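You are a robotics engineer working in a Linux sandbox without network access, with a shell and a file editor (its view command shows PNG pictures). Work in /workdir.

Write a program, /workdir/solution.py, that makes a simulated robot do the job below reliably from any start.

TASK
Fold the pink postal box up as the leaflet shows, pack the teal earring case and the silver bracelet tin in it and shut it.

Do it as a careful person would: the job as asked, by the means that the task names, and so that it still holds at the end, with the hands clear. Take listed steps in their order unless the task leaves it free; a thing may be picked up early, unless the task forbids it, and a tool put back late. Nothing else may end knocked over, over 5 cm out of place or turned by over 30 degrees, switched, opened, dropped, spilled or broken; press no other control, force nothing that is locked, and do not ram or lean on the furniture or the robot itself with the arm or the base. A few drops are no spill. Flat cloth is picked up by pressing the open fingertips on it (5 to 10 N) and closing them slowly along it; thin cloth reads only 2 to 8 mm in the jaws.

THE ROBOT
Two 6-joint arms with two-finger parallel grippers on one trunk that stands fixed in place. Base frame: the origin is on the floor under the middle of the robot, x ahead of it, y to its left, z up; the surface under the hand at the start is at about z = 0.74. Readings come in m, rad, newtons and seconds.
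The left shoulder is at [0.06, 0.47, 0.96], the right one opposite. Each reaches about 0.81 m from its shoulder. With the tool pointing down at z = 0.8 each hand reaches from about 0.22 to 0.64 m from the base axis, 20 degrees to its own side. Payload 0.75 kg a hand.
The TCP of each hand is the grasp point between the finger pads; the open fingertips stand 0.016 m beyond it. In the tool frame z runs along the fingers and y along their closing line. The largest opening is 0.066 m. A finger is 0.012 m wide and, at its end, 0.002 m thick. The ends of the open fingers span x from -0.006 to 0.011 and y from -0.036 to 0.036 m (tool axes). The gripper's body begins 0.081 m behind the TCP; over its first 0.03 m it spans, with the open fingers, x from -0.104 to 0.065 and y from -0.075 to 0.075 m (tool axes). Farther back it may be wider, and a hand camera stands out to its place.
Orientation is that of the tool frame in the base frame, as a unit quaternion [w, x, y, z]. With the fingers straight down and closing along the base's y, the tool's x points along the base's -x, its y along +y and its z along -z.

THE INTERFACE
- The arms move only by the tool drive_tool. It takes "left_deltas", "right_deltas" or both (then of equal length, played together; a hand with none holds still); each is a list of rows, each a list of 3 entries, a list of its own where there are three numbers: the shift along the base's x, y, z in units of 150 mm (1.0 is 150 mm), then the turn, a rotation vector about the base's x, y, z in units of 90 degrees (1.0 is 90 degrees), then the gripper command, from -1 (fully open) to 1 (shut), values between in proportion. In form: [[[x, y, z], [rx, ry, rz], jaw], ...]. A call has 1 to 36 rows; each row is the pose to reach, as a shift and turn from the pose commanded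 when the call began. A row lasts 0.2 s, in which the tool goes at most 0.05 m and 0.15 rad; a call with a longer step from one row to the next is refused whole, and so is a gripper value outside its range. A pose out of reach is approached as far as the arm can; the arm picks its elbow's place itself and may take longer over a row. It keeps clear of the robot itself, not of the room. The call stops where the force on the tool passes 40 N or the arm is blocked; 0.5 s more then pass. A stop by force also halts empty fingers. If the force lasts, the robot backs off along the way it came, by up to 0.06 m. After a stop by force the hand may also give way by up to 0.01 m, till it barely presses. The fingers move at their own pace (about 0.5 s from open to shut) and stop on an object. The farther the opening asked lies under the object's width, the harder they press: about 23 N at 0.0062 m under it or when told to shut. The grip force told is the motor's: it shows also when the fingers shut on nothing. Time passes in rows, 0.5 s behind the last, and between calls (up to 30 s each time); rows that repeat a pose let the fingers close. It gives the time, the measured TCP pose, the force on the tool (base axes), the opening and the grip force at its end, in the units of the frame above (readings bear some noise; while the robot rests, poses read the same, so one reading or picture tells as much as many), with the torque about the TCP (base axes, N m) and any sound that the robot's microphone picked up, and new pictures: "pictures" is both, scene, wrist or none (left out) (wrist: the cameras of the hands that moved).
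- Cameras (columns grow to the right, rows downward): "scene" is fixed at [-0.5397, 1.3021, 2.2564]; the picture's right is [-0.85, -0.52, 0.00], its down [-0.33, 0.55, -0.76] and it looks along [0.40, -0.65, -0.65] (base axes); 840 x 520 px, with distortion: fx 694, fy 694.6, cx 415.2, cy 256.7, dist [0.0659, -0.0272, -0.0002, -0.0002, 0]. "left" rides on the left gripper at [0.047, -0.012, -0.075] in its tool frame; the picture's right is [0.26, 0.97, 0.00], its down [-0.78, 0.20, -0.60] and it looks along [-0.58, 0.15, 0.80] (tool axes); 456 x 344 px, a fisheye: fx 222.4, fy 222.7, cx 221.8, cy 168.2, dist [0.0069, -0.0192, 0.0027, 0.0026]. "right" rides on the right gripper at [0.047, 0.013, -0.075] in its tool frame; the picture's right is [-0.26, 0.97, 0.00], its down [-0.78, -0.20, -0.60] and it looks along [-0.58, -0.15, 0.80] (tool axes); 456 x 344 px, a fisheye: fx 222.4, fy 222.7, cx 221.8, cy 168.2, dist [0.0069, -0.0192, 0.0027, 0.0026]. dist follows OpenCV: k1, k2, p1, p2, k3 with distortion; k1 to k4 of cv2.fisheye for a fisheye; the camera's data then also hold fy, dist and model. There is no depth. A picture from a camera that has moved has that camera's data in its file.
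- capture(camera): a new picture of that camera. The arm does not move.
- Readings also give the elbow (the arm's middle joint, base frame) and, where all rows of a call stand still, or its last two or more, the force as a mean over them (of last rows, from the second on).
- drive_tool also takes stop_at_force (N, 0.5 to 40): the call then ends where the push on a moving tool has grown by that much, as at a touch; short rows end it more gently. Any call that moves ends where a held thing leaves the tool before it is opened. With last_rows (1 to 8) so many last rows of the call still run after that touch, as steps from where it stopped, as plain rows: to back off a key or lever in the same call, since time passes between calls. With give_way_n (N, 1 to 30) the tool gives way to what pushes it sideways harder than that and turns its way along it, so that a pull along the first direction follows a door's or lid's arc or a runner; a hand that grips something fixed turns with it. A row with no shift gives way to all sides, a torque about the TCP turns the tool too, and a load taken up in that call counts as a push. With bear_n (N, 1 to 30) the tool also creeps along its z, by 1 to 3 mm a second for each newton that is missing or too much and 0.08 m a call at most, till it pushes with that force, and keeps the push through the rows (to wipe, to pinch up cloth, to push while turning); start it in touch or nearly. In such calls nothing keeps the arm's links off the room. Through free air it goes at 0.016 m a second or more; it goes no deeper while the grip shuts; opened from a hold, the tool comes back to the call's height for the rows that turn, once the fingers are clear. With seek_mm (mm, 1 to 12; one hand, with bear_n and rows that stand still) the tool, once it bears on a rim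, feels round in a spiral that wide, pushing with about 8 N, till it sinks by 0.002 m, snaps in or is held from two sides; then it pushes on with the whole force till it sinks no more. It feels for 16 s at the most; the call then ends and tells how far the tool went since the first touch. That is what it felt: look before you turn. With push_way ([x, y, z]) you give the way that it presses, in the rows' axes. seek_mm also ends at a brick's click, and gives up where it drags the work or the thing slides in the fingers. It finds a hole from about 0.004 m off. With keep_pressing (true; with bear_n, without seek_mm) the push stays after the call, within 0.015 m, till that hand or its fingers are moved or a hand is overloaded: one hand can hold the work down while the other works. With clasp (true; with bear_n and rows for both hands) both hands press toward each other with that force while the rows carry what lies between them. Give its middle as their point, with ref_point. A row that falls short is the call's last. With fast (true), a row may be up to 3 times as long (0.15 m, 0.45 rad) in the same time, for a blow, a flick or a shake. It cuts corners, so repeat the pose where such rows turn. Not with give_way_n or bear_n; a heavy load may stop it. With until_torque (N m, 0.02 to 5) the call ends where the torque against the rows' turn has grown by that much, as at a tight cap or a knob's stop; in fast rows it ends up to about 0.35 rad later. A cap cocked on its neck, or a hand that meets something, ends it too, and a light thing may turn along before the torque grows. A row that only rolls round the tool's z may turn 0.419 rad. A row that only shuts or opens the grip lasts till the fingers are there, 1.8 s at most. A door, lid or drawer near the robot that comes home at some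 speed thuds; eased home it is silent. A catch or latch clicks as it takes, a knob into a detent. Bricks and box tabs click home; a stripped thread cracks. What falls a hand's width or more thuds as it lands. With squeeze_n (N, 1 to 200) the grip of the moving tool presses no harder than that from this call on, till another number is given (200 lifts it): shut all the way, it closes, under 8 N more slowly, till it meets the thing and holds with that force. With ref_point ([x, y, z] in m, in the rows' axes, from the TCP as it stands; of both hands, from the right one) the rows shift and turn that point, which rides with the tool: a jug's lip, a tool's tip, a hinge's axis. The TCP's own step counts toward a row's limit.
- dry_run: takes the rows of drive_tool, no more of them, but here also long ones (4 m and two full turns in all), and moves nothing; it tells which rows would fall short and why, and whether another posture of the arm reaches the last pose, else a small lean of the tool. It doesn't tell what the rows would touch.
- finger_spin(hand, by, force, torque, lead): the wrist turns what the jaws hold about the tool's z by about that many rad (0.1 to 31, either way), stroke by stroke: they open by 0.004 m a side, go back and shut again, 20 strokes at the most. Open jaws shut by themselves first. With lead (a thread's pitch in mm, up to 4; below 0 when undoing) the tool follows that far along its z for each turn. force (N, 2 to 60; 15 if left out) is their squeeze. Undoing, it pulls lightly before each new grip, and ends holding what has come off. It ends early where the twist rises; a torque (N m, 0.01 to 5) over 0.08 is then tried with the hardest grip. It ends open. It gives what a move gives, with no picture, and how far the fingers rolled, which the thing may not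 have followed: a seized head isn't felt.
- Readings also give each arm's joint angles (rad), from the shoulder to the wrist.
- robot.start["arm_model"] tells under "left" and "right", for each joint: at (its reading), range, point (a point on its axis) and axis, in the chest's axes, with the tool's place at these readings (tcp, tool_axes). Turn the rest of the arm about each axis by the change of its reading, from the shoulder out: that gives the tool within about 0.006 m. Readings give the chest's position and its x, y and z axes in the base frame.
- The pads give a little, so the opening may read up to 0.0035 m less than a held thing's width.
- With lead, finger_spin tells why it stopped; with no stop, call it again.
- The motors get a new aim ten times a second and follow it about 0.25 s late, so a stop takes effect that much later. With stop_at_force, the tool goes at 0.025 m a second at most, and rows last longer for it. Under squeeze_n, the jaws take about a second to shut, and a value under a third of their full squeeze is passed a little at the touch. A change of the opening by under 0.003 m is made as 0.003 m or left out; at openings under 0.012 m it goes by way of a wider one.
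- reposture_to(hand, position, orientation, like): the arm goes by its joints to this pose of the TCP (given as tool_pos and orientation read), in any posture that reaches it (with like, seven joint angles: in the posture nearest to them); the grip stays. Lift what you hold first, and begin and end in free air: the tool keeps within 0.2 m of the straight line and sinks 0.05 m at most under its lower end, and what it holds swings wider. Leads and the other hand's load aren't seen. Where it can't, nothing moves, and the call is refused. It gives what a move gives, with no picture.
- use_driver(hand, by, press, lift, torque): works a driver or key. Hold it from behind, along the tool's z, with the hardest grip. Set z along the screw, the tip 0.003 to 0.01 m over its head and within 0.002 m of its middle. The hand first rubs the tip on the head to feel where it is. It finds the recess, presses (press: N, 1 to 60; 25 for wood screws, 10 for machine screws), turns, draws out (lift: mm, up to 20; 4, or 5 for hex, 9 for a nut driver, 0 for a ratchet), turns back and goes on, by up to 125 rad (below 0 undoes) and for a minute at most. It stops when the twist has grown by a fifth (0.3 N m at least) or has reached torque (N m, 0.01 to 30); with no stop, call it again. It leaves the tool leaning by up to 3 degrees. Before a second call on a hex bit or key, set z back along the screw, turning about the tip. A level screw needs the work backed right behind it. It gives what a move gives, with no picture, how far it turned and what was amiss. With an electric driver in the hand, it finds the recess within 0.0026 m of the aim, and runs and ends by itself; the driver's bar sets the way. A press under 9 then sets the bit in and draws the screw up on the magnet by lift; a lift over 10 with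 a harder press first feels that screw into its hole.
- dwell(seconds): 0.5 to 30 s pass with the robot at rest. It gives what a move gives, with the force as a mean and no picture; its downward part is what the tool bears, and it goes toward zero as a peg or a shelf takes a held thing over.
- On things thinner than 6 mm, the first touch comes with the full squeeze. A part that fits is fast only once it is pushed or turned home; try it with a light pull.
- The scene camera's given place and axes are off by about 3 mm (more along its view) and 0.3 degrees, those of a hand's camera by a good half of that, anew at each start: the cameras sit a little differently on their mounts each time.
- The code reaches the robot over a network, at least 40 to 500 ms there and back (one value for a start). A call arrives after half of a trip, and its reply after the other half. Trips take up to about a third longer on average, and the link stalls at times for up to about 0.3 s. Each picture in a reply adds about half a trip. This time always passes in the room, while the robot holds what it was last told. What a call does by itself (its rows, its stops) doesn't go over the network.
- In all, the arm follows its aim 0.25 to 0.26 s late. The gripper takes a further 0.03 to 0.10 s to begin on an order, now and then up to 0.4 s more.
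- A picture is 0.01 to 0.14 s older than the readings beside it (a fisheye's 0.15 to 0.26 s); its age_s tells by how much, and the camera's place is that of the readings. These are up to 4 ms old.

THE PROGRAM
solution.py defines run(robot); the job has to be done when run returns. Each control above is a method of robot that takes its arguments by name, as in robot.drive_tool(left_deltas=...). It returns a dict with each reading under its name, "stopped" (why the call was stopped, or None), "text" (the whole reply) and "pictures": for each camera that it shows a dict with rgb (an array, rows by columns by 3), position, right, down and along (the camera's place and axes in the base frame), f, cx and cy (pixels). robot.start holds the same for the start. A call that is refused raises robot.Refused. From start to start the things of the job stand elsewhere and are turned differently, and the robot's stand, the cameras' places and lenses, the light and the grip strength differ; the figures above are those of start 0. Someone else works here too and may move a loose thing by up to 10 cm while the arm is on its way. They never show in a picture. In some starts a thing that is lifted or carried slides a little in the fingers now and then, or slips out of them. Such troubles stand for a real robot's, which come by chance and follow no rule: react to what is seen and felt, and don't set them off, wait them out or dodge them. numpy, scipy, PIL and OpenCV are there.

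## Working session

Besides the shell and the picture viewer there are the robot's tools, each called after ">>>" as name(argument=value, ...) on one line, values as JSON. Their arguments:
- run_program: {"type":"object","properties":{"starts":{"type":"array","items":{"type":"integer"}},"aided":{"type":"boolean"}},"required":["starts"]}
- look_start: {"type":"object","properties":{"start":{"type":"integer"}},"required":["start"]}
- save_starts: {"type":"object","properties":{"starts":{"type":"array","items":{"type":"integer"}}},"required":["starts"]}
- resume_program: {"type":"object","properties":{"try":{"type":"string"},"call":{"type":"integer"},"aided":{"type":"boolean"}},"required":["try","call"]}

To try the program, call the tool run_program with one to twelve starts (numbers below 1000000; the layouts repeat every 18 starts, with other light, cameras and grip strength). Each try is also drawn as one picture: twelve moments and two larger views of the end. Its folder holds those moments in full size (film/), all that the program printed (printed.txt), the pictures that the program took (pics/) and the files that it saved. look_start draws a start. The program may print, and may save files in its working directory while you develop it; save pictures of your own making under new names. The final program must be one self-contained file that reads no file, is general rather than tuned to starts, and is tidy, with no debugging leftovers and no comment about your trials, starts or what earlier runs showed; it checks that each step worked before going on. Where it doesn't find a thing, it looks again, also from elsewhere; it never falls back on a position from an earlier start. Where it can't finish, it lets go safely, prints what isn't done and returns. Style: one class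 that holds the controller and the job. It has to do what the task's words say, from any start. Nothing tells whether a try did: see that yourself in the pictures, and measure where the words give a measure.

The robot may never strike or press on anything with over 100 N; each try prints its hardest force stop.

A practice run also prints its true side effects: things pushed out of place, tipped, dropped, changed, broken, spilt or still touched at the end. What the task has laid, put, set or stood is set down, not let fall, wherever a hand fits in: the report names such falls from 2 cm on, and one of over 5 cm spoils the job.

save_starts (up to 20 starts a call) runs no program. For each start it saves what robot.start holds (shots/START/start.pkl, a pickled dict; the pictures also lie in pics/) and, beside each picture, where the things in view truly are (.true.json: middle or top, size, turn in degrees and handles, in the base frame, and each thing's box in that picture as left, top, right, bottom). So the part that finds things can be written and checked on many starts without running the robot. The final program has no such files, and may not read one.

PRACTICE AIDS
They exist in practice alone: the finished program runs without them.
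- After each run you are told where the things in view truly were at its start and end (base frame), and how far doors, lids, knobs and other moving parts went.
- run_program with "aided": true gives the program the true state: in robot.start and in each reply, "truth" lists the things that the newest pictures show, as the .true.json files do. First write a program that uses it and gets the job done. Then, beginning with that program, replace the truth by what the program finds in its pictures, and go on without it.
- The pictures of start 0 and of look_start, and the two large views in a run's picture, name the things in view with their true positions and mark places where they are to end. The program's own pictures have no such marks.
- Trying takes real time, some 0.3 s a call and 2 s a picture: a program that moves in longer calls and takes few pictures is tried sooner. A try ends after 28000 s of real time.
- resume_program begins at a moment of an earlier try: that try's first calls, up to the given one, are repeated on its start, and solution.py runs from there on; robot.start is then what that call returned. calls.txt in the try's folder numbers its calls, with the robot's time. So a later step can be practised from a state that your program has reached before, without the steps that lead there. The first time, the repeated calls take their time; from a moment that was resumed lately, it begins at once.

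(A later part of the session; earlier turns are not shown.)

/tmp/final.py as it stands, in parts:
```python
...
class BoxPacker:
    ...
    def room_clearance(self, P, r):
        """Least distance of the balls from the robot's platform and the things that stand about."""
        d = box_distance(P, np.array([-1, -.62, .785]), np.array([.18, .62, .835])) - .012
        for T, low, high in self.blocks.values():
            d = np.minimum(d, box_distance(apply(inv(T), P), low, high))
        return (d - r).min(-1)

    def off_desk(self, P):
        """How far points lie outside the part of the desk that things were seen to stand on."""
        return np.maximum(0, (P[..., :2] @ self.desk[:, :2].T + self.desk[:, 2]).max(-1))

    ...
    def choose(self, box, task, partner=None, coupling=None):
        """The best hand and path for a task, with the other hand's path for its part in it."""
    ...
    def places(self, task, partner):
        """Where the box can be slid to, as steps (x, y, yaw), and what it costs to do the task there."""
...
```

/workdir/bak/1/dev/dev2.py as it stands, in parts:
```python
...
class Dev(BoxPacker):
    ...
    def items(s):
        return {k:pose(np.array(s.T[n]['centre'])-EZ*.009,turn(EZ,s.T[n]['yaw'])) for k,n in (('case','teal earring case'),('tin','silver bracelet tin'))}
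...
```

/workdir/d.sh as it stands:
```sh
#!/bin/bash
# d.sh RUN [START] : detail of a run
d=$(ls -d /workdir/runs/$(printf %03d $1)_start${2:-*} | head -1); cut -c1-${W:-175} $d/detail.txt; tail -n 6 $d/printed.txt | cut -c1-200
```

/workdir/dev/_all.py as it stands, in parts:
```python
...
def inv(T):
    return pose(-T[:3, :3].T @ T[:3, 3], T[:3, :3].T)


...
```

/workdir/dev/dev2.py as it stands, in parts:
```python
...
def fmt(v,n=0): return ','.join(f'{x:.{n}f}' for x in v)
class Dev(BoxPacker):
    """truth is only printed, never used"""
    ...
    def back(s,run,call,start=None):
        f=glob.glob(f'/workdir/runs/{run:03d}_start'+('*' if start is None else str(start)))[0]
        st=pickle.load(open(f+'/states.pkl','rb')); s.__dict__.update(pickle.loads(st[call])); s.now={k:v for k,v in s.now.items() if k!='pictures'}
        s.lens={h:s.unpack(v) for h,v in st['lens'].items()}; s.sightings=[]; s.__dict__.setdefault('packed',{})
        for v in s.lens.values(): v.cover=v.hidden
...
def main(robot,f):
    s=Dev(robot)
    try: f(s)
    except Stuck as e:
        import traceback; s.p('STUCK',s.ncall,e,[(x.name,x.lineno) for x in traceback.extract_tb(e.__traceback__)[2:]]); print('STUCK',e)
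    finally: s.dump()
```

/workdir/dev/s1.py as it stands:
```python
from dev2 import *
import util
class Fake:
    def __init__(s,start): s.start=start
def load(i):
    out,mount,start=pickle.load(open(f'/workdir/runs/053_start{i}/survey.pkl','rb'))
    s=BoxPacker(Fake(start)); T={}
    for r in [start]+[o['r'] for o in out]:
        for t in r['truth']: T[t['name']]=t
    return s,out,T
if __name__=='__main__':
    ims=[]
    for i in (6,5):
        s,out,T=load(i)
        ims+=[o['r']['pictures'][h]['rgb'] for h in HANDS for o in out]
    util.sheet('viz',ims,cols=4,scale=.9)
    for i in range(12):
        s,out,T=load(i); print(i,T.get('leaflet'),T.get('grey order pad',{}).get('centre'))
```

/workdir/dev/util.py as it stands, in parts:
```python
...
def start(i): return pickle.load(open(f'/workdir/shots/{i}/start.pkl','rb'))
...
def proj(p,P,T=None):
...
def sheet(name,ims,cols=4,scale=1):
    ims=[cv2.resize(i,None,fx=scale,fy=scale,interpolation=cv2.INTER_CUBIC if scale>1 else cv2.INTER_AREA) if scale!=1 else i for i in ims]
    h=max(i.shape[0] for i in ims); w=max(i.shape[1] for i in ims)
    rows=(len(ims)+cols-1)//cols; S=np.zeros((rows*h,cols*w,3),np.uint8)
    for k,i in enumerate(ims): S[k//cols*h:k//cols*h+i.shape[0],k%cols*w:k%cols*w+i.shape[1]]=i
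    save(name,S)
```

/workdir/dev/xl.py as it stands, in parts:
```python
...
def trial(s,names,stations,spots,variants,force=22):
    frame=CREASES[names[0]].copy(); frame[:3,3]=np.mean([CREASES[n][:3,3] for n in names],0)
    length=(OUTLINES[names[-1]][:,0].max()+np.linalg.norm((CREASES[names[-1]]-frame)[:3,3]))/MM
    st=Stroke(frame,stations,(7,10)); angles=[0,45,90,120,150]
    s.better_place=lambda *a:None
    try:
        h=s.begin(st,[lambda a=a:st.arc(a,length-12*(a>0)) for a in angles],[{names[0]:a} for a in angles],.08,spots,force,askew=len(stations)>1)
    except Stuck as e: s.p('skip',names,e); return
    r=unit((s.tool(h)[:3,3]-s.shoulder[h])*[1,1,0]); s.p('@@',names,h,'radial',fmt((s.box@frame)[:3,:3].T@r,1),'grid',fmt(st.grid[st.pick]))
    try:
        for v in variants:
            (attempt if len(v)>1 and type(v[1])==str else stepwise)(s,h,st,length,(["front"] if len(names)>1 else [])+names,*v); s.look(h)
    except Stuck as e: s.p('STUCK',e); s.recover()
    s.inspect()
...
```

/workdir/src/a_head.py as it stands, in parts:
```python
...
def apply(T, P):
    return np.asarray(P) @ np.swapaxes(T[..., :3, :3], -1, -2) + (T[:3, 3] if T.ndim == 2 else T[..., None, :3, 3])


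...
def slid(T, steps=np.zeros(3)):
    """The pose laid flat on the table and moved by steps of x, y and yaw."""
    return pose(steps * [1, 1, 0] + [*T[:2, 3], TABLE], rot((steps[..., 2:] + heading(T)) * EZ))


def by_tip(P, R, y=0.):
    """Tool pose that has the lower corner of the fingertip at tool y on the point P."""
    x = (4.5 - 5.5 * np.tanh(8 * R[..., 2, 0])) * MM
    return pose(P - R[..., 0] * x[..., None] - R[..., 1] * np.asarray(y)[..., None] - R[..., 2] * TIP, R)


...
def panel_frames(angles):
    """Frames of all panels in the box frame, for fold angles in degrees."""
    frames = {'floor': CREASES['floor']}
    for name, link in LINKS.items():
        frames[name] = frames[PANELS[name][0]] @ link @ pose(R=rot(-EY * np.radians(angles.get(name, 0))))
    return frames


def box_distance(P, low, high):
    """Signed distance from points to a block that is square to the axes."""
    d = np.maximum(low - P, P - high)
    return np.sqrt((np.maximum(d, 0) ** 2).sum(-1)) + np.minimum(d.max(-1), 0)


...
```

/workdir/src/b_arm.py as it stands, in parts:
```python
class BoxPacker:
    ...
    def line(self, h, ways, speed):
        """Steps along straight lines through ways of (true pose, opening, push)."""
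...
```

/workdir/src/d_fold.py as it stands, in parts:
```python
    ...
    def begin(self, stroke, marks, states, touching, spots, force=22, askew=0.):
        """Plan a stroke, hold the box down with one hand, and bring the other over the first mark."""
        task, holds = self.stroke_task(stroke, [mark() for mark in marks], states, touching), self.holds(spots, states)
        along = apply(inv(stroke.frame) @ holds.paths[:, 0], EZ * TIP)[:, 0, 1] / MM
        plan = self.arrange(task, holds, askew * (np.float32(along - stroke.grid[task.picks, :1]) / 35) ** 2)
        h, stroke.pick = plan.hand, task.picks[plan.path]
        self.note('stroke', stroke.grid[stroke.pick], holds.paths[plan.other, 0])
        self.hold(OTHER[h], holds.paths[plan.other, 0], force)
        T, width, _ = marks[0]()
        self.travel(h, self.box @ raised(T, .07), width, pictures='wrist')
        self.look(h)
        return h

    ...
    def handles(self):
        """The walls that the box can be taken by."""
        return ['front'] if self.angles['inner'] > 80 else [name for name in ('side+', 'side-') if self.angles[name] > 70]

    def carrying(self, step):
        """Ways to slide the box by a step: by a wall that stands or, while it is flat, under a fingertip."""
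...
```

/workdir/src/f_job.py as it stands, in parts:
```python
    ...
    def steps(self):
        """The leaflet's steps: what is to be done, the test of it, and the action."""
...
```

>>> resume_program(try="062_start1", call=232, aided=true)

```text
start 1: the program ran to its end; ended at 714 s after 39 calls; force stops 0; side effects: none; picture: runs/064_start1/film.png
truly, at the start (base frame, m): pink postal box middle [0.433, 0.057, 0.741], turned -162.0 degrees; teal earring case middle [0.404, -0.387, 0.757], turned 26.0 degrees; pink postal box inside top [0.433, 0.056, 0.743], turned -162.0 degrees; silver bracelet tin middle [0.373, -0.303, 0.757], turned 20.0 degrees; pink postal box right side middle [0.323, 0.022, 0.741], turned to -0.0 degrees (shut 90.0, open 0.0); pink postal box right front ear middle [0.296, 0.105, 0.741], turned to -0.0 degrees (shut 90.0, open 0.0); pink postal box front wall middle [0.405, 0.144, 0.741], turned to -0.0 degrees (shut 90.0, open 0.0); pink postal box right back ear middle [0.349, -0.061, 0.741], turned to 0.0 degrees (shut 90.0, open 0.0); pink postal box wall top middle [0.395, 0.175, 0.741], turned to -0.0 degrees (shut 90.0, open 0.0); pink postal box back wall middle [0.46, -0.029, 0.741], turned to -0.0 degrees (shut 90.0, open 0.0); grey order pad middle [0.388, -0.345, 0.744], turned 20.0 degrees; pink postal box inner wall middle [0.386, 0.205, 0.741], turned to -0.0 degrees (shut 90.0, open 0.0); pink postal box left side middle [0.543, 0.092, 0.741], turned to -0.0 degrees (shut 90.0, open 0.0); pink postal box right lid wing middle [0.389, -0.145, 0.741], turned to 0.0 degrees (shut 90.0, open 0.0); pink postal box left front ear middle [0.516, 0.176, 0.741], turned to -0.0 degrees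 (shut 90.0, open 0.0); pink postal box lid middle [0.486, -0.111, 0.741], turned to -0.0 degrees (shut 90.0, open 0.0)
truly, at the end (base frame, m): pink postal box middle [0.351, 0.038, 0.742], turned -121.0 degrees; teal earring case middle [0.404, -0.387, 0.757], turned 26.0 degrees; pink postal box inside top [0.352, 0.037, 0.743], turned -121.0 degrees; silver bracelet tin middle [0.373, -0.303, 0.757], turned 20.0 degrees; pink postal box left side middle [0.397, 0.114, 0.771], turned to 85.2 degrees (shut 90.0, open 0.0); pink postal box left back ear middle [0.434, 0.058, 0.773], turned to 85.5 degrees (shut 90.0, open 0.0); pink postal box left front ear middle [0.327, 0.122, 0.773], turned to 79.3 degrees (shut 90.0, open 0.0); pink postal box right back ear middle [0.372, -0.044, 0.773], turned to 84.5 degrees (shut 90.0, open 0.0); pink postal box right front ear middle [0.267, 0.019, 0.773], turned to 81.7 degrees (shut 90.0, open 0.0); pink postal box right side middle [0.305, -0.038, 0.771], turned to 85.5 degrees (shut 90.0, open 0.0); pink postal box back wall middle [0.429, -0.009, 0.742], turned to -0.0 degrees (shut 90.0, open 0.0); pink postal box front wall middle [0.273, 0.085, 0.742], turned to 0.3 degrees (shut 90.0, open 0.0); pink postal box wall top middle [0.245, 0.102, 0.742], turned to 0.0 degrees (shut 90.0, open 0.0); pink postal box inner wall middle [0.218, 0.118, 0.742], turned to 0.2 degrees (shut 90.0, open 0.0); pink postal box lid middle [0.502, -0.053, 0.741], turned to 0.0 degrees (shut 90.0, open 0.0); pink postal box left lid wing middle [0.557, 0.034, 0.742], turned to 0.3 degrees (shut 90.0, open 0.0)
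truly, parts that move: pink postal box right side turns from 90 (shut) to 0 (open) degrees: -0 at the start, -0.1 to 148.8 on the way, 85.5 at the end; pink postal box right front ear turns from 90 (shut) to 0 (open) degrees: -0 at the start, -34.4 to 147.6 on the way, 81.7 at the end; pink postal box front wall turns from 90 (shut) to 0 (open) degrees: -0 at the start, -0 to 7.1 on the way, 0.3 at the end; pink postal box right back ear turns from 90 (shut) to 0 (open) degrees: 0 at the start, -34.4 to 152.8 on the way, 84.5 at the end; pink postal box wall top turns from 90 (shut) to 0 (open) degrees: -0 at the start, -0 to 8.3 on the way, 0 at the end; pink postal box back wall turns from 90 (shut) to 0 (open) degrees: -0 at the start, -1 to 0.1 on the way, -0 at the end; pink postal box inner wall turns from 90 (shut) to 0 (open) degrees: -0 at the start, -0 to 7.7 on the way, 0.2 at the end; pink postal box left side turns from 90 (shut) to 0 (open) degrees: -0 at the start, -0.1 to 147.2 on the way, 85.2 at the end
```

```bash
cd /workdir; ./d.sh 64 | grep -v "^  stroke\|inspect"
```

```text
plan left 7.7 at 0.36,0.05,239
  look #233 r sh 0.86 n 132 err -3,0,0,0.6 
  look #236 l sh 0.65 n 89 err -4,-0,1,0.9 
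@@ ['top', 'inner'] left radial -0.8,0.5,-0.0 grid -8,7,-45,1
N7 (6.3,-4.9 F-1,-4)(-2.0,-5.7 F6,4)
     6 (-2.8,-1.1 F7,-7) 2/0/-0 edge -0.1,5.7 box -4,-1,1,0.7
     14 (-3.9,6.4 F4,-6) 3/3/2 edge -0.7,13.5 box -5,-2,1,0.5
     22 (-5.3,15.0 F8,-5) 6/4/4 edge -2.1,22.1 box -5,-2,1,0.5
     30 (-7.2,21.9 F9,-5) 6/8/7 edge -4.1,28.8 box -5,-2,1,0.6
     40 (-8.0,24.2 F9,-12) 6/8/8 edge -4.8,31.0 box -5,-2,1,0.7
     50 (-8.0,26.2 F10,-15) 7/8/8 edge -4.9,31.6 box -5,-3,1,0.8
     60 (-8.5,28.4 F16,-15) 7/8/8 edge -5.2,32.5 box -5,-3,1,0.8
   >> 263 left hand out of reach, approached as far as the arm can: row 7 (row 7: the arm would meet the robot's body; short by 0.005 m and 0.0 rad)
STUCK the arm fell short
RECOVER 263 the arm fell short ['stepwise', 'run_stroke', 'follow', 'play']
```

```bash
cd /workdir/dev; cat f4.py; cat util.py | head -40; cat > off.py <<'E'
from dev2 import *
def restore(run,call,start):
    class R: start={'t':1}
    os.chdir('/tmp'); s=Dev(R); s.back(run,call,start); s.out=sys.stdout; return s
E
cat > p1.py <<'E'
from off import *
s=restore(62,232,1)
def arrange(task,partner=None,coupling=None):
    t=time.time(); steps,way=s.places(task,partner); print(len(steps),np.unique(np.degrees(steps[:,2]).round()),time.time()-t)
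    print(s.choose(s.box,task,partner,coupling))
    for yaw in (-72,-60,-48,-36,-24):
        I=np.flatnonzero(np.abs(np.degrees(steps[:,2])-yaw)<1); 
        for i in I[np.argsort(way[I])[:3]]:
            print(fmt(steps[i]*[1,1,57.3],2),f'way {way[i]:.1f}',s.choose(slid(s.box,steps[i]),task,partner,coupling)[:2],s.choose(s.box,s.carrying(steps[i]))[:2])
    raise SystemExit
s.arrange=arrange
list(s.steps())[6][2]()
E
python3 p1.py
```

```text
# offline: sequence of plans on the surveyed layouts with ideal outcomes
from dev2 import *
import s1
class Got(Exception): pass
class Sim(Dev):
    def __init__(s,i):
        BoxPacker.__init__(s,s1.Fake(pickle.load(open(f'/workdir/runs/053_start{i}/survey.pkl','rb'))[2]))
        B,L,P=pickle.load(open('/workdir/dev/layouts.pkl','rb'))[i]; s.box=B; s.txt=f'{i}:'; s.nm=0
        s.match_pad=lambda v:(P,1); s.match_leaflet=lambda v:(L,1); s.mark_out([],.008)
    def note(s,what,*a):
        if what=='plan': s.txt+=f' {a[0].hand[0]}{a[0].cost:.1f}'
    def slide(s,step): s.box=slid(s.box,step); s.nm+=1; s.txt+=f' [{fmt(s.box[:2,3]*100)},{np.degrees(heading(s.box))%360:.0f}]'
    def hold(s,*a): raise Got
def sim(i):
    s=Sim(i); t=time.time()
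    for what,done,act in s.steps():
        try: act()
        except Got: pass
        except Stuck: s.txt+='!!'
        if isinstance(act,partial):
            if act.func==s.fold_flap: s.angles[act.args[0][0]]=act.args[3]
            else: s.angles[act.args[0]]=act.args[1]
        elif act==s.raise_front: s.angles.update(front=48,top=62)
        elif act==s.lock_front: s.angles.update({n:90. for n in ('front','top','inner','front ear+','front ear-')})
    return s.txt+f' moves {s.nm} {time.time()-t:.0f}s'
if __name__=='__main__':
    from multiprocessing import Pool
    with Pool(2) as p:
        for t in p.imap(sim,[int(a) for a in sys.argv[1:]] or range(12)): print(t,flush=True)
import cv2, numpy as np, json, pickle
from scipy.spatial.transform import Rotation as Rot
np.set_printoptions(suppress=True,precision=4,linewidth=200)
def start(i): return pickle.load(open(f'/workdir/shots/{i}/start.pkl','rb'))
def truth(i):
    T={}
    for c in ['scene','left','right']:
        for t in json.load(open(f'/workdir/shots/{i}/pics/000_{c}.true.json'))['things']: T[t['name']]=t
    return T
def camT(p):
    T=np.eye(4); R=np.column_stack([p['right'],p['down'],p['along']]); u,_,v=np.linalg.svd(R); T[:3,:3]=u@v; T[:3,3]=p['position']; return T
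def proj(p,P,T=None):
    T=camT(p) if T is None else T
    Q=(np.asarray(P)-T[:3,3])@T[:3,:3]
    k=np.asarray(p['dist'])
    if p['model']=='fisheye':
        r=np.hypot(Q[...,0],Q[...,1])+1e-12; th=np.arctan2(r,Q[...,2]); t2=th*th
        s=th*(1+t2*(k[0]+t2*(k[1]+t2*(k[2]+t2*k[3]))))/r
        x,y=Q[...,0]*s,Q[...,1]*s
    else:
        a,b=Q[...,0]/Q[...,2],Q[...,1]/Q[...,2]; r2=a*a+b*b
        s=1+r2*(k[0]+r2*(k[1]+r2*k[4]))
        x=a*s+2*k[2]*a*b+k[3]*(r2+2*a*a); y=b*s+k[2]*(r2+2*b*b)+2*k[3]*a*b
    return np.stack([p['f']*x+p['cx'],p['fy']*y+p['cy']],-1)
def boxT(T):
    b=T['pink postal box']
    # yaw from far pivots
    a=np.radians(b['yaw']); M=np.eye(4); M[:3,:3]=Rot.from_rotvec([0,0,a]).as_matrix(); M[:3,3]=[b['centre'][0],b['centre'][1],0.74]
    return M
def rectify(p,M,x0=-.17,x1=.17,y0=-.21,y1=.31,res=.0005,z=.003,T=None):
    X,Y=np.meshgrid(np.arange(x0,x1,res),np.arange(y1,y0,-res))
    P=np.stack([X,Y,np.full_like(X,z)],-1)@M[:3,:3].T+M[:3,3]
    uv=proj(p,P,T).astype(np.float32)
    return cv2.remap(p['rgb'],uv[...,0],uv[...,1],cv2.INTER_CUBIC)
def save(n,rgb): cv2.imwrite(f'/workdir/pics/{n}.png',rgb[...,::-1])
import glob
def lastrun(): return sorted(glob.glob('/workdir/runs/*'))[-1]
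def load(run=None): return pickle.load(open((run or lastrun())+'/log.pkl','rb'))
def sheet(name,ims,cols=4,scale=1):
    ims=[cv2.resize(i,None,fx=scale,fy=scale,interpolation=cv2.INTER_CUBIC if scale>1 else cv2.INTER_AREA) if scale!=1 else i for i in ims]
0 [] 0.04465818405151367
Plan(cost=np.float64(8.021834614476996), hand='left', path=np.int64(26), other=np.int64(2454))
```

```bash
cd /workdir/dev; cat > p1.py <<'E'
from off import *
s=restore(62,232,1)
rim = np.concatenate([apply(f, o) for f, o in zip(panel_frames(s.angles).values(), FINE_OUTLINES)])[::2]
print(s.handles(), s.room_clearance(apply(s.box,rim),0), s.off_desk(s.box[:3,3]), s.desk)
for k,(T,lo,hi) in s.blocks.items(): print(k,T[:3,3],box_distance(apply(inv(T),apply(s.box,rim)),lo,hi).min())
def arrange(task,partner=None,coupling=None):
    borne = np.array([[0, 0, 0], [0, .06, 0]] + [apply(t.paths[0, 0], EZ * TIP) for t in (task, partner) if t]); print(borne, s.off_desk(apply(s.box,borne)))
    raise SystemExit
s.arrange=arrange
list(s.steps())[6][2]()
E
python3 p1.py
```

```text
['side+', 'side-'] 0.025823257905447053 0.0 [[ 1.    -0.    -0.769]
 [ 0.308  0.951 -0.304]
 [-0.94  -0.342  0.2  ]
 [ 0.226 -0.974 -0.515]
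 [-1.     0.024  0.319]
 [-0.309  0.951  0.006]]
pad [ 0.39 -0.34  0.74] 0.08063726262005011
leaflet [ 0.669 -0.14   0.74 ] 0.025823257905447053
[[ 0.     0.     0.   ]
 [ 0.     0.06   0.   ]
 [-0.007 -0.15   0.008]
 [-0.011  0.015  0.005]] [0.   0.   0.09 0.  ]
```

```bash
cd /workdir/dev; python3 - <<'E'
import util, numpy as np, cv2
ims=[]
for i in (0,1,4,6,10,11,13,15):
    st=util.start(i); p=st['pictures']['scene']
    M=np.eye(4); M[2,3]=.74
    X,Y=np.meshgrid(np.arange(.9,-.9,-.005),np.arange(1.2,-.1,-.005))
    P=np.stack([Y,X,np.full_like(X,.74)],-1)
    uv=util.proj(p,P).astype(np.float32); im=cv2.remap(p['rgb'],uv[...,0],uv[...,1],cv2.INTER_LINEAR)
    for x in (0.18,.5,1.): cv2.line(im,(0,int((1.2-x)/.005)),(8,int((1.2-x)/.005)),(255,0,0),2)
    cv2.putText(im,str(i),(4,14),0,.5,(255,255,0),1); ims.append(im)
util.sheet('desk',ims,cols=4)
E
```

```text
(no output)
```

View /workdir/pics/desk.png

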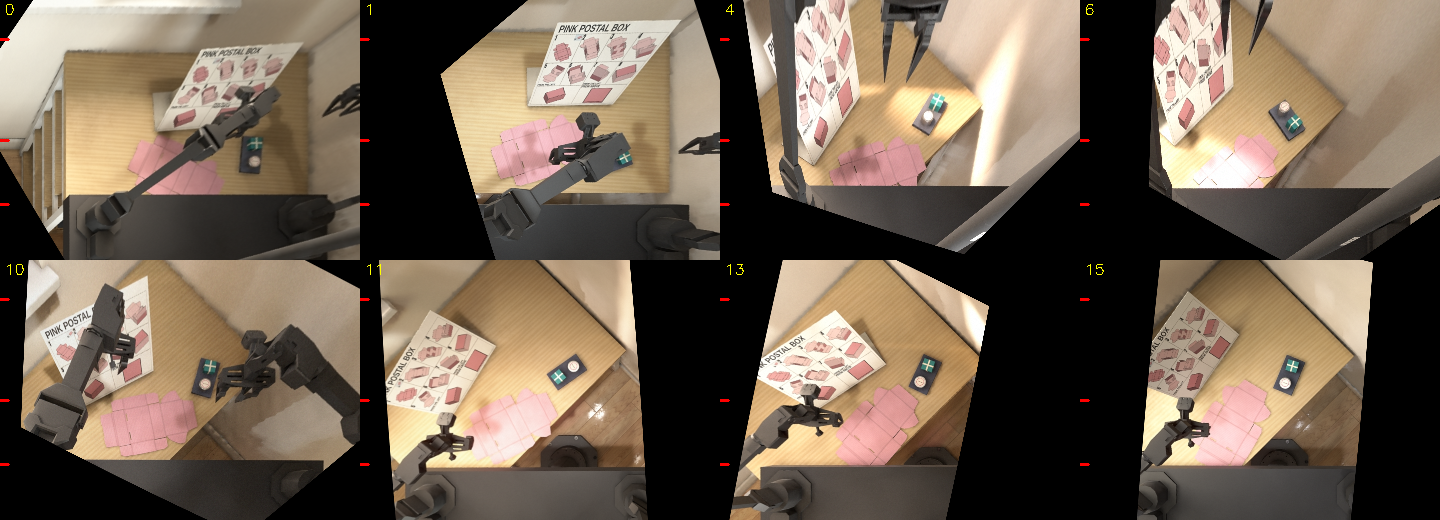

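```bash
cd /workdir; cat > solution.py <<'E'
import sys; sys.path.insert(0,'/workdir/dev')
from xl import *
def job(s):
    s.back(62,277,10); trial(s,['top','inner'],(-8,0,8),FLOOR_BACK,[(10,(6,14,22,30)),(7,(6,14,22,30)),(5,)],28)
def run(robot): main(robot,job)
E
sed -i 's/type(v\[1\])==str/isinstance(v[1],str)/' dev/xl.py; cd dev; python3 -c "
import pickle;print(list(pickle.load(open('/workdir/runs/062_start10/states.pkl','rb'))))"
```

```text
[24, 64, 105, 137, 169, 191, 213, 234, 267, 336, 401, 463, 482, 507, 'lens']
```

```bash
cd /workdir; sed -i 's/62,277,10/62,336,10/' solution.py
```

```text
(no output)
```

>>> resume_program(try="062_start10", call=336, aided=true)

```text
start 10: the program ran to its end; ended at 1048 s after 76 calls; force stops 0; side effects: none; picture: runs/065_start10/film.png
truly, at the start (base frame, m): pink postal box middle [0.374, 0.208, 0.741], turned -169.0 degrees; teal earring case middle [0.648, -0.132, 0.757], turned 81.0 degrees; pink postal box inside top [0.374, 0.207, 0.743], turned -169.0 degrees; silver bracelet tin middle [0.562, -0.108, 0.757], turned 75.0 degrees; leaflet middle [0.628, 0.37, 0.873], turned -62.0 degrees; pink postal box left front ear middle [0.47, 0.317, 0.741], turned to -0.0 degrees (shut 90.0, open 0.0); pink postal box lid flap middle [0.424, -0.044, 0.741], turned to -0.0 degrees (shut 90.0, open 0.0); pink postal box wall top middle [0.35, 0.329, 0.741], turned to -0.0 degrees (shut 90.0, open 0.0); pink postal box right lid wing middle [0.308, 0.012, 0.741], turned to 0.0 degrees (shut 90.0, open 0.0); pink postal box front wall middle [0.356, 0.297, 0.741], turned to -0.0 degrees (shut 90.0, open 0.0); pink postal box inner wall middle [0.343, 0.36, 0.741], turned to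 -0.0 degrees (shut 90.0, open 0.0); pink postal box left side middle [0.487, 0.231, 0.741], turned to -0.0 degrees (shut 90.0, open 0.0); pink postal box lid middle [0.408, 0.035, 0.741], turned to -0.0 degrees (shut 90.0, open 0.0); pink postal box right back ear middle [0.278, 0.1, 0.741], turned to 0.0 degrees (shut 90.0, open 0.0); pink postal box back wall middle [0.392, 0.119, 0.741], turned to -0.0 degrees (shut 90.0, open 0.0); pink postal box left back ear middle [0.504, 0.145, 0.741], turned to 0.0 degrees (shut 90.0, open 0.0)
truly, at the end (base frame, m): pink postal box middle [0.371, 0.101, 0.741], turned 115.0 degrees; teal earring case middle [0.647, -0.136, 0.757], turned 83.0 degrees; pink postal box inside top [0.369, 0.1, 0.743], turned 115.0 degrees; silver bracelet tin middle [0.56, -0.115, 0.757], turned 77.0 degrees; pink postal box left back ear middle [0.343, 0.02, 0.775], turned to 87.6 degrees (shut 90.0, open 0.0); pink postal box left front ear middle [0.453, 0.07, 0.775], turned to 82.3 degrees (shut 90.0, open 0.0); pink postal box right back ear middle [0.291, 0.128, 0.772], turned to 84.7 degrees (shut 90.0, open 0.0); pink postal box right front ear middle [0.405, 0.182, 0.772], turned to 76.1 degrees (shut 90.0, open 0.0); pink postal box right side middle [0.334, 0.18, 0.771], turned to 87.9 degrees (shut 90.0, open 0.0); pink postal box left side middle [0.409, 0.018, 0.77], turned to 81.3 degrees (shut 90.0, open 0.0); pink postal box back wall middle [0.289, 0.063, 0.742], turned to 0.2 degrees (shut 90.0, open 0.0); pink postal box front wall middle [0.453, 0.139, 0.742], turned to 1.4 degrees (shut 90.0, open 0.0); pink postal box wall top middle [0.483, 0.152, 0.743], turned to 1.7 degrees (shut 90.0, open 0.0); pink postal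 box left lid wing middle [0.252, -0.068, 0.742], turned to 0.9 degrees (shut 90.0, open 0.0); pink postal box lid middle [0.211, 0.027, 0.742], turned to -0.3 degrees (shut 90.0, open 0.0); pink postal box inner wall middle [0.512, 0.166, 0.744], turned to -0.7 degrees (shut 90.0, open 0.0)
truly, parts that move: pink postal box left front ear turns from 90 (shut) to 0 (open) degrees: -0 at the start, -31.2 to 150.5 on the way, 82.3 at the end; pink postal box lid flap turns from 90 (shut) to 0 (open) degrees: -0 at the start, -0 to 0.2 on the way, 0.2 at the end; pink postal box wall top turns from 90 (shut) to 0 (open) degrees: -0 at the start, -0.6 to 16.3 on the way, 1.7 at the end; pink postal box right lid wing turns from 90 (shut) to 0 (open) degrees: 0 at the start, 0 to 0.2 on the way, 0.2 at the end; pink postal box front wall turns from 90 (shut) to 0 (open) degrees: -0 at the start, -0.3 to 12.4 on the way, 1.4 at the end; pink postal box inner wall turns from 90 (shut) to 0 (open) degrees: -0 at the start, -0.8 to 14.2 on the way, -0.7 at the end; pink postal box left side turns from 90 (shut) to 0 (open) degrees: -0 at the start, -0.1 to 147.8 on the way, 81.3 at the end; pink postal box lid turns from 90 (shut) to 0 (open) degrees: -0 at the start, -0.3 to 0.3 on the way, -0.3 at the end
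```

```bash
cd /workdir; ./d.sh 65 | grep -v "^  stroke\|inspect"
```

```text
plan left 1.9 at 0.38,0.11,112
  look #337 r sh 0.84 n 145 err 4,1,0,0.2 
  look #340 l sh 0.71 n 93 err 5,2,1,0.0 
@@ ['top', 'inner'] left radial 0.6,-0.8,0.0 grid 0,10,30,-1
N10 (4.7,0.2 F1,5)(-3.6,0.7 F8,3)
     6 (-4.8,4.0 F16,-5) 2/-0/-0 edge -0.0,4.7 box 4,-3,1,-1.5
     14 (-6.0,10.7 F16,-4) 3/2/2 edge -0.5,11.4 box 4,-3,1,-1.7
     22 (-7.9,18.8 F14,-2) 3/6/6 edge -2.1,19.8 box 4,-4,1,-2.1
     30 (-9.5,24.4 F16,-2) 3/8/8 edge -3.6,25.2 box 4,-4,1,-2.1
  look #359 l sh 0.72 n 72 err 3,-0,1,-0.1 
N7 (5.4,0.0 F-2,3)(-2.4,0.3 F5,1)
     6 (-2.8,6.0 F11,-4) 2/0/0 edge -0.1,7.3 box 3,-1,1,-0.3
     14 (-3.8,14.9 F13,-5) 4/3/3 edge -1.1,16.3 box 2,-1,1,-0.4
     22 (-5.2,22.8 F12,-4) 5/6/5 edge -2.7,24.1 box 2,-1,1,-0.5
     30 (-7.6,30.1 F12,-4) 7/8/8 edge -4.9,31.5 box 2,-1,1,-0.6
  look #378 l sh 0.60 n 68 err 4,1,1,-0.2 
N5 (6.3,0.1 F-1,4)(-0.8,0.5 F2,3)
     6 (-1.4,5.1 F11,-5) 2/0/0 edge -0.1,6.5 box 4,1,1,-0.2
     14 (-2.0,12.6 F11,-5) 4/2/2 edge -0.8,14.3 box 4,1,1,-0.3
     22 (-3.7,21.3 F10,-4) 6/5/4 edge -2.4,23.2 box 4,0,1,-0.3
     30 (-5.3,28.1 F11,-4) 7/7/6 edge -4.2,30.1 box 4,0,1,-0.4
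     40 (-9.3,37.7 F11,-3) 9/10/9 edge -7.9,39.8 box 4,-0,1,-0.5
     50 (-12.7,43.1 F12,-2) 11/12/11 edge -11.4,46.8 box 4,-0,1,-0.5
     60 (-19.0,49.2 F12,-0) 12/16/14 edge -17.2,55.5 box 4,-0,1,-0.6
  look #406 l sh 0.79 n 83 err 4,1,2,0.1 
```

```bash
cd /workdir; sed -i 's/\[(10,(6,14,22,30)),(7,(6,14,22,30)),(5,)\]/[(10,(10,20,30,45,60,70,80,90,100,110,120))]/' solution.py; cat solution.py | grep trial
```

```text
    s.back(62,336,10); trial(s,['top','inner'],(-8,0,8),FLOOR_BACK,[(10,(10,20,30,45,60,70,80,90,100,110,120))],28)
```

>>> resume_program(try="062_start10", call=336, aided=true)

```text
start 10: the program ran to its end; ended at 1014 s after 52 calls; force stops 0; side effects: none; picture: runs/066_start10/film.png
truly, at the start (base frame, m): pink postal box middle [0.374, 0.208, 0.741], turned -169.0 degrees; teal earring case middle [0.648, -0.132, 0.757], turned 81.0 degrees; pink postal box inside top [0.374, 0.207, 0.743], turned -169.0 degrees; silver bracelet tin middle [0.562, -0.108, 0.757], turned 75.0 degrees; leaflet middle [0.628, 0.37, 0.873], turned -62.0 degrees; pink postal box left front ear middle [0.47, 0.317, 0.741], turned to -0.0 degrees (shut 90.0, open 0.0); pink postal box lid flap middle [0.424, -0.044, 0.741], turned to -0.0 degrees (shut 90.0, open 0.0); pink postal box wall top middle [0.35, 0.329, 0.741], turned to -0.0 degrees (shut 90.0, open 0.0); pink postal box right lid wing middle [0.308, 0.012, 0.741], turned to 0.0 degrees (shut 90.0, open 0.0); pink postal box front wall middle [0.356, 0.297, 0.741], turned to -0.0 degrees (shut 90.0, open 0.0); pink postal box inner wall middle [0.343, 0.36, 0.741], turned to -0.0 degrees (shut 90.0, open 0.0); pink postal box left side middle [0.487, 0.231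, 0.741], turned to -0.0 degrees (shut 90.0, open 0.0); pink postal box lid middle [0.408, 0.035, 0.741], turned to -0.0 degrees (shut 90.0, open 0.0); pink postal box right back ear middle [0.278, 0.1, 0.741], turned to 0.0 degrees (shut 90.0, open 0.0); pink postal box back wall middle [0.392, 0.119, 0.741], turned to -0.0 degrees (shut 90.0, open 0.0); pink postal box left back ear middle [0.504, 0.145, 0.741], turned to 0.0 degrees (shut 90.0, open 0.0)
truly, at the end (base frame, m): pink postal box middle [0.371, 0.1, 0.742], turned 113.0 degrees; teal earring case middle [0.647, -0.136, 0.757], turned 83.0 degrees; pink postal box inside top [0.369, 0.099, 0.743], turned 113.0 degrees; silver bracelet tin middle [0.56, -0.115, 0.757], turned 77.0 degrees; pink postal box right side middle [0.336, 0.179, 0.771], turned to 89.8 degrees (shut 90.0, open 0.0); pink postal box right front ear middle [0.408, 0.179, 0.771], turned to 75.9 degrees (shut 90.0, open 0.0); pink postal box left front ear middle [0.452, 0.067, 0.775], turned to 82.4 degrees (shut 90.0, open 0.0); pink postal box left side middle [0.407, 0.016, 0.77], turned to 81.3 degrees (shut 90.0, open 0.0); pink postal box right back ear middle [0.292, 0.128, 0.771], turned to 84.7 degrees (shut 90.0, open 0.0); pink postal box left back ear middle [0.341, 0.019, 0.775], turned to 87.2 degrees (shut 90.0, open 0.0); pink postal box front wall middle [0.454, 0.136, 0.742], turned to 0.3 degrees (shut 90.0, open 0.0); pink postal box back wall middle [0.287, 0.064, 0.742], turned to 0.1 degrees (shut 90.0, open 0.0); pink postal box wall top middle [0.483, 0.148, 0.744], turned to 38.2 degrees (shut 90.0, open 0.0); pink postal box inner wall middle [0.505, 0.158, 0.765], turned to 2.6 degrees (shut 90.0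, open 0.0); pink postal box lid middle [0.209, 0.03, 0.742], turned to -0.1 degrees (shut 90.0, open 0.0); pink postal box right lid wing middle [0.166, 0.123, 0.742], turned to 0.2 degrees (shut 90.0, open 0.0)
truly, parts that move: pink postal box left front ear turns from 90 (shut) to 0 (open) degrees: -0 at the start, -0 to 82.4 on the way, 82.4 at the end; pink postal box lid flap turns from 90 (shut) to 0 (open) degrees: -0 at the start, -0 to -0 on the way, -0 at the end; pink postal box wall top turns from 90 (shut) to 0 (open) degrees: -0 at the start, -0.5 to 70.9 on the way, 38.2 at the end; pink postal box right lid wing turns from 90 (shut) to 0 (open) degrees: 0 at the start, 0 to 0.2 on the way, 0.2 at the end; pink postal box front wall turns from 90 (shut) to 0 (open) degrees: -0 at the start, -0.1 to 4.2 on the way, 0.3 at the end; pink postal box inner wall turns from 90 (shut) to 0 (open) degrees: -0 at the start, -0.4 to 15.4 on the way, 2.6 at the end; pink postal box left side turns from 90 (shut) to 0 (open) degrees: -0 at the start, -0 to 81.4 on the way, 81.3 at the end; pink postal box lid turns from 90 (shut) to 0 (open) degrees: -0 at the start, -0.2 to -0 on the way, -0.1 at the end
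```

```bash
cd /workdir; ./d.sh 66 | grep -v "^  stroke"
```

```text
plan left 1.9 at 0.38,0.11,112
  look #337 r sh 0.84 n 148 err 5,1,0,0.0 
  look #340 l sh 0.74 n 99 err 5,1,0,0.1 
@@ ['top', 'inner'] left radial 0.6,-0.8,0.0 grid 0,10,30,-1
N10 (6.0,0.3 F-1,3)(-3.2,0.8 F7,2)
     10 (-5.0,8.9 F16,-3) 3/1/1 edge -0.3,9.6 box 5,-2,0,-1.1
     20 (-6.7,18.1 F15,-3) 3/6/5 edge -1.8,18.8 box 5,-3,0,-1.4
     30 (-9.7,27.4 F15,-2) 4/10/9 edge -4.5,28.1 box 4,-3,0,-1.5
     45 (-15.9,39.3 F15,-0) 4/16/15 edge -10.7,40.0 box 4,-4,0,-1.8
     60 (-28.5,49.6 F12,3) -0/37/15 edge -23.5,50.2 box 4,-4,0,-1.9
     70 (-35.6,54.7 F11,3) -0/45/15 edge -30.9,55.4 box 4,-4,0,-1.9
     80 (-43.0,58.6 F9,3) -0/53/15 edge -38.2,59.1 box 4,-4,0,-1.9
     90 (-49.6,61.0 F8,5) -0/60/15 edge -45.2,61.6 box 4,-4,0,-1.9
     100 (-55.3,62.6 F8,6) -0/65/15 edge -50.8,63.0 box 4,-4,0,-1.9
     110 (-59.7,63.5 F8,7) -0/69/15 edge -55.3,63.7 box 4,-4,0,-2.0
     120 (-61.7,63.7 F5,9) -0/71/15 edge -57.1,63.9 box 4,-4,0,-2.0
  look #380 l sh 0.33 n 44 err 7,-2,2,-1.5 
STUCK the box is not where it was
RECOVER 380 the box is not where it was ['look']
  inspect #388  sh 0.74 n 410 err 6,1,0,0.2 top=0(38)! inner=0(3)
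```

```bash
cd /workdir/dev; python3 - <<'E'
from dev2 import *
import util
log,_=util.load('/workdir/runs/062_start1')
for nm,_,r,d in log[1:]:
    if 464<=d['n']<=504 and nm!='capture':
        T=inv(d['box'])@d['tool']['left']; w=r['left_grip_width']; y=-np.sign(T[1,1])*w/2
        tip=T[:3,3]-by_tip(np.zeros(3),T[:3,:3],y)[:3,3]
        print(d['n'],nm[:5],f"t{r['t']:.0f} tip {fmt(tip*1e3,1)} w{w*1e3:.1f} g{r['left_gripper_force']:.0f} z {fmt(T[:3,2],2)} F {fmt(d['box'][:3,:3].T@r['left_contact_force'])}",[round(d['tang'][k]) for k in('front','top','inner')],'click'*('click' in r['text']))
E
```

```text
464 drive t1116 tip -16.4,-180.2,96.9 w55.9 g0 z 0.49,0.60,-0.62 F -0,-0,-3 [43, 41, 0] 
465 drive t1119 tip -14.6,-178.5,28.8 w55.9 g0 z 0.50,0.60,-0.62 F 1,-4,5 [43, 41, 0] 
466 drive t1121 tip -15.8,-117.4,27.6 w58.9 g0 z 0.50,0.60,-0.62 F 1,-7,4 [65, 71, 1] 
467 drive t1122 tip -15.5,-106.7,29.8 w51.7 g0 z 0.50,0.61,-0.62 F 0,-7,5 [68, 82, 2] 
468 drive t1123 tip -15.3,-98.7,33.9 w46.0 g0 z 0.50,0.60,-0.62 F -0,-7,4 [71, 84, 3] 
469 drive t1124 tip -16.1,-82.3,44.4 w48.6 g0 z 0.50,0.58,-0.65 F -1,-3,-5 [72, 80, 3] 
470 drive t1126 tip -15.4,-67.8,45.3 w54.3 g0 z 0.50,0.49,-0.72 F 1,-9,3 [86, 75, 3] 
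471 drive t1127 tip -14.9,-65.4,47.7 w57.0 g0 z 0.50,0.29,-0.82 F 1,-9,4 [91, 77, 8] 
472 drive t1128 tip -14.7,-65.4,42.1 w57.0 g0 z 0.49,0.13,-0.86 F 1,-9,6 [91, 88, 16] 
473 drive t1129 tip -14.7,-63.9,38.0 w52.4 g0 z 0.50,0.04,-0.86 F -1,-11,12 [91, 80, 36] 
474 drive t1131 tip -14.1,-63.6,21.8 w41.8 g1 z 0.50,0.01,-0.86 F 0,-8,6 [90, 98, 41] 
475 drive t1132 tip -13.0,-64.6,14.3 w32.7 g1 z 0.50,0.01,-0.86 F 1,-4,1 [90, 98, 56] 
476 repos t1133 tip -13.5,-64.1,11.7 w32.7 g1 z 0.50,0.01,-0.87 F -0,-1,5 [90, 98, 56] 
477 repos t1134 tip -13.8,-64.6,10.5 w32.7 g0 z 0.50,0.01,-0.87 F 1,-4,4 [90, 98, 57] 
478 drive t1134 tip -13.8,-64.6,10.4 w32.7 g1 z 0.50,0.01,-0.87 F 1,-3,5 [90, 98, 57] 
479 drive t1135 tip -13.8,-63.2,10.6 w27.7 g8 z 0.50,0.01,-0.87 F -1,11,-4 [90, 97, 62] 
480 drive t1136 tip -13.9,-63.2,10.4 w27.4 g7 z 0.50,0.01,-0.87 F 1,-5,5 [90, 97, 62] 
481 drive t1138 tip -13.9,-63.1,10.4 w27.4 g7 z 0.50,0.00,-0.87 F 2,-5,7 [90, 97, 62] 
482 drive t1139 tip -13.9,-63.1,9.6 w27.4 g7 z 0.50,0.01,-0.87 F 1,-5,9 [90, 97, 62] 
483 drive t1141 tip -14.2,-62.8,10.0 w17.9 g26 z 0.50,0.02,-0.87 F -1,2,10 [89, 78, 91] 
484 drive t1142 tip -15.1,-70.0,4.3 w27.0 g0 z 0.50,-0.02,-0.86 F -2,-5,9 [89, 78, 92] 
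485 drive t1144 tip -15.5,-63.1,4.8 w28.1 g0 z 0.49,0.01,-0.87 F -1,-0,3 [89, 78, 91] 
486 drive t1145 tip -15.0,-64.9,5.5 w28.1 g0 z 0.50,0.00,-0.87 F -1,1,1 [89, 78, 91] 
487 drive t1147 tip -15.1,-61.2,5.1 w8.0 g33 z 0.50,0.00,-0.87 F -2,5,1 [90, 70, 110] 
488 drive t1149 tip -15.8,-75.9,106.3 w35.3 g0 z 0.50,-0.01,-0.87 F -0,-0,-4 [90, 70, 109] 
489 drive t1151 tip -15.6,-76.4,108.8 w35.3 g0 z 0.50,-0.01,-0.87 F 1,-3,-4 [90, 70, 109] 
490 drive t1156 tip -15.8,-75.5,110.2 w35.3 g0 z 0.50,-0.01,-0.87 F 1,-1,-4 [90, 70, 109] 
491 drive t1160 tip -42.2,-34.3,167.5 w66.1 g0 z 0.50,0.28,-0.82 F -1,2,-2 [90, 70, 109] 
494 drive t1169 tip -43.7,-36.4,167.4 w66.1 g0 z 0.50,0.28,-0.82 F 1,-0,0 [90, 70, 109] 
495 drive t1173 tip 0.7,-78.6,83.5 w39.9 g0 z 0.00,-0.01,-1.00 F 0,-1,-1 [90, 70, 109] 
496 drive t1175 tip 0.8,-81.8,21.9 w39.9 g0 z -0.00,-0.02,-1.00 F 0,-4,-0 [90, 70, 109] 
497 drive t1176 tip 1.5,-76.9,26.5 w39.9 g0 z 0.00,0.01,-1.00 F 1,4,-2 [90, 70, 109] 
498 drive t1178 tip 1.1,-60.8,26.8 w8.4 g33 z 0.01,0.01,-1.00 F 0,6,0 [90, 77, 103] 
499 drive t1181 tip -25.7,-96.1,28.4 w8.4 g33 z 0.00,0.01,-1.00 F 1,5,-2 [90, 77, 103] 
500 drive t1183 tip -1.3,-75.4,100.4 w40.3 g0 z -0.00,0.01,-1.00 F -1,2,-1 [90, 80, 99] click
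501 drive t1190 tip -71.0,-37.5,131.1 w66.1 g0 z 0.07,0.05,-1.00 F 2,-1,-1 [90, 80, 99] 
502 drive t1196 tip -71.5,-37.2,131.5 w66.1 g0 z 0.07,0.05,-1.00 F 0,-1,-1 [90, 80, 99] 
```

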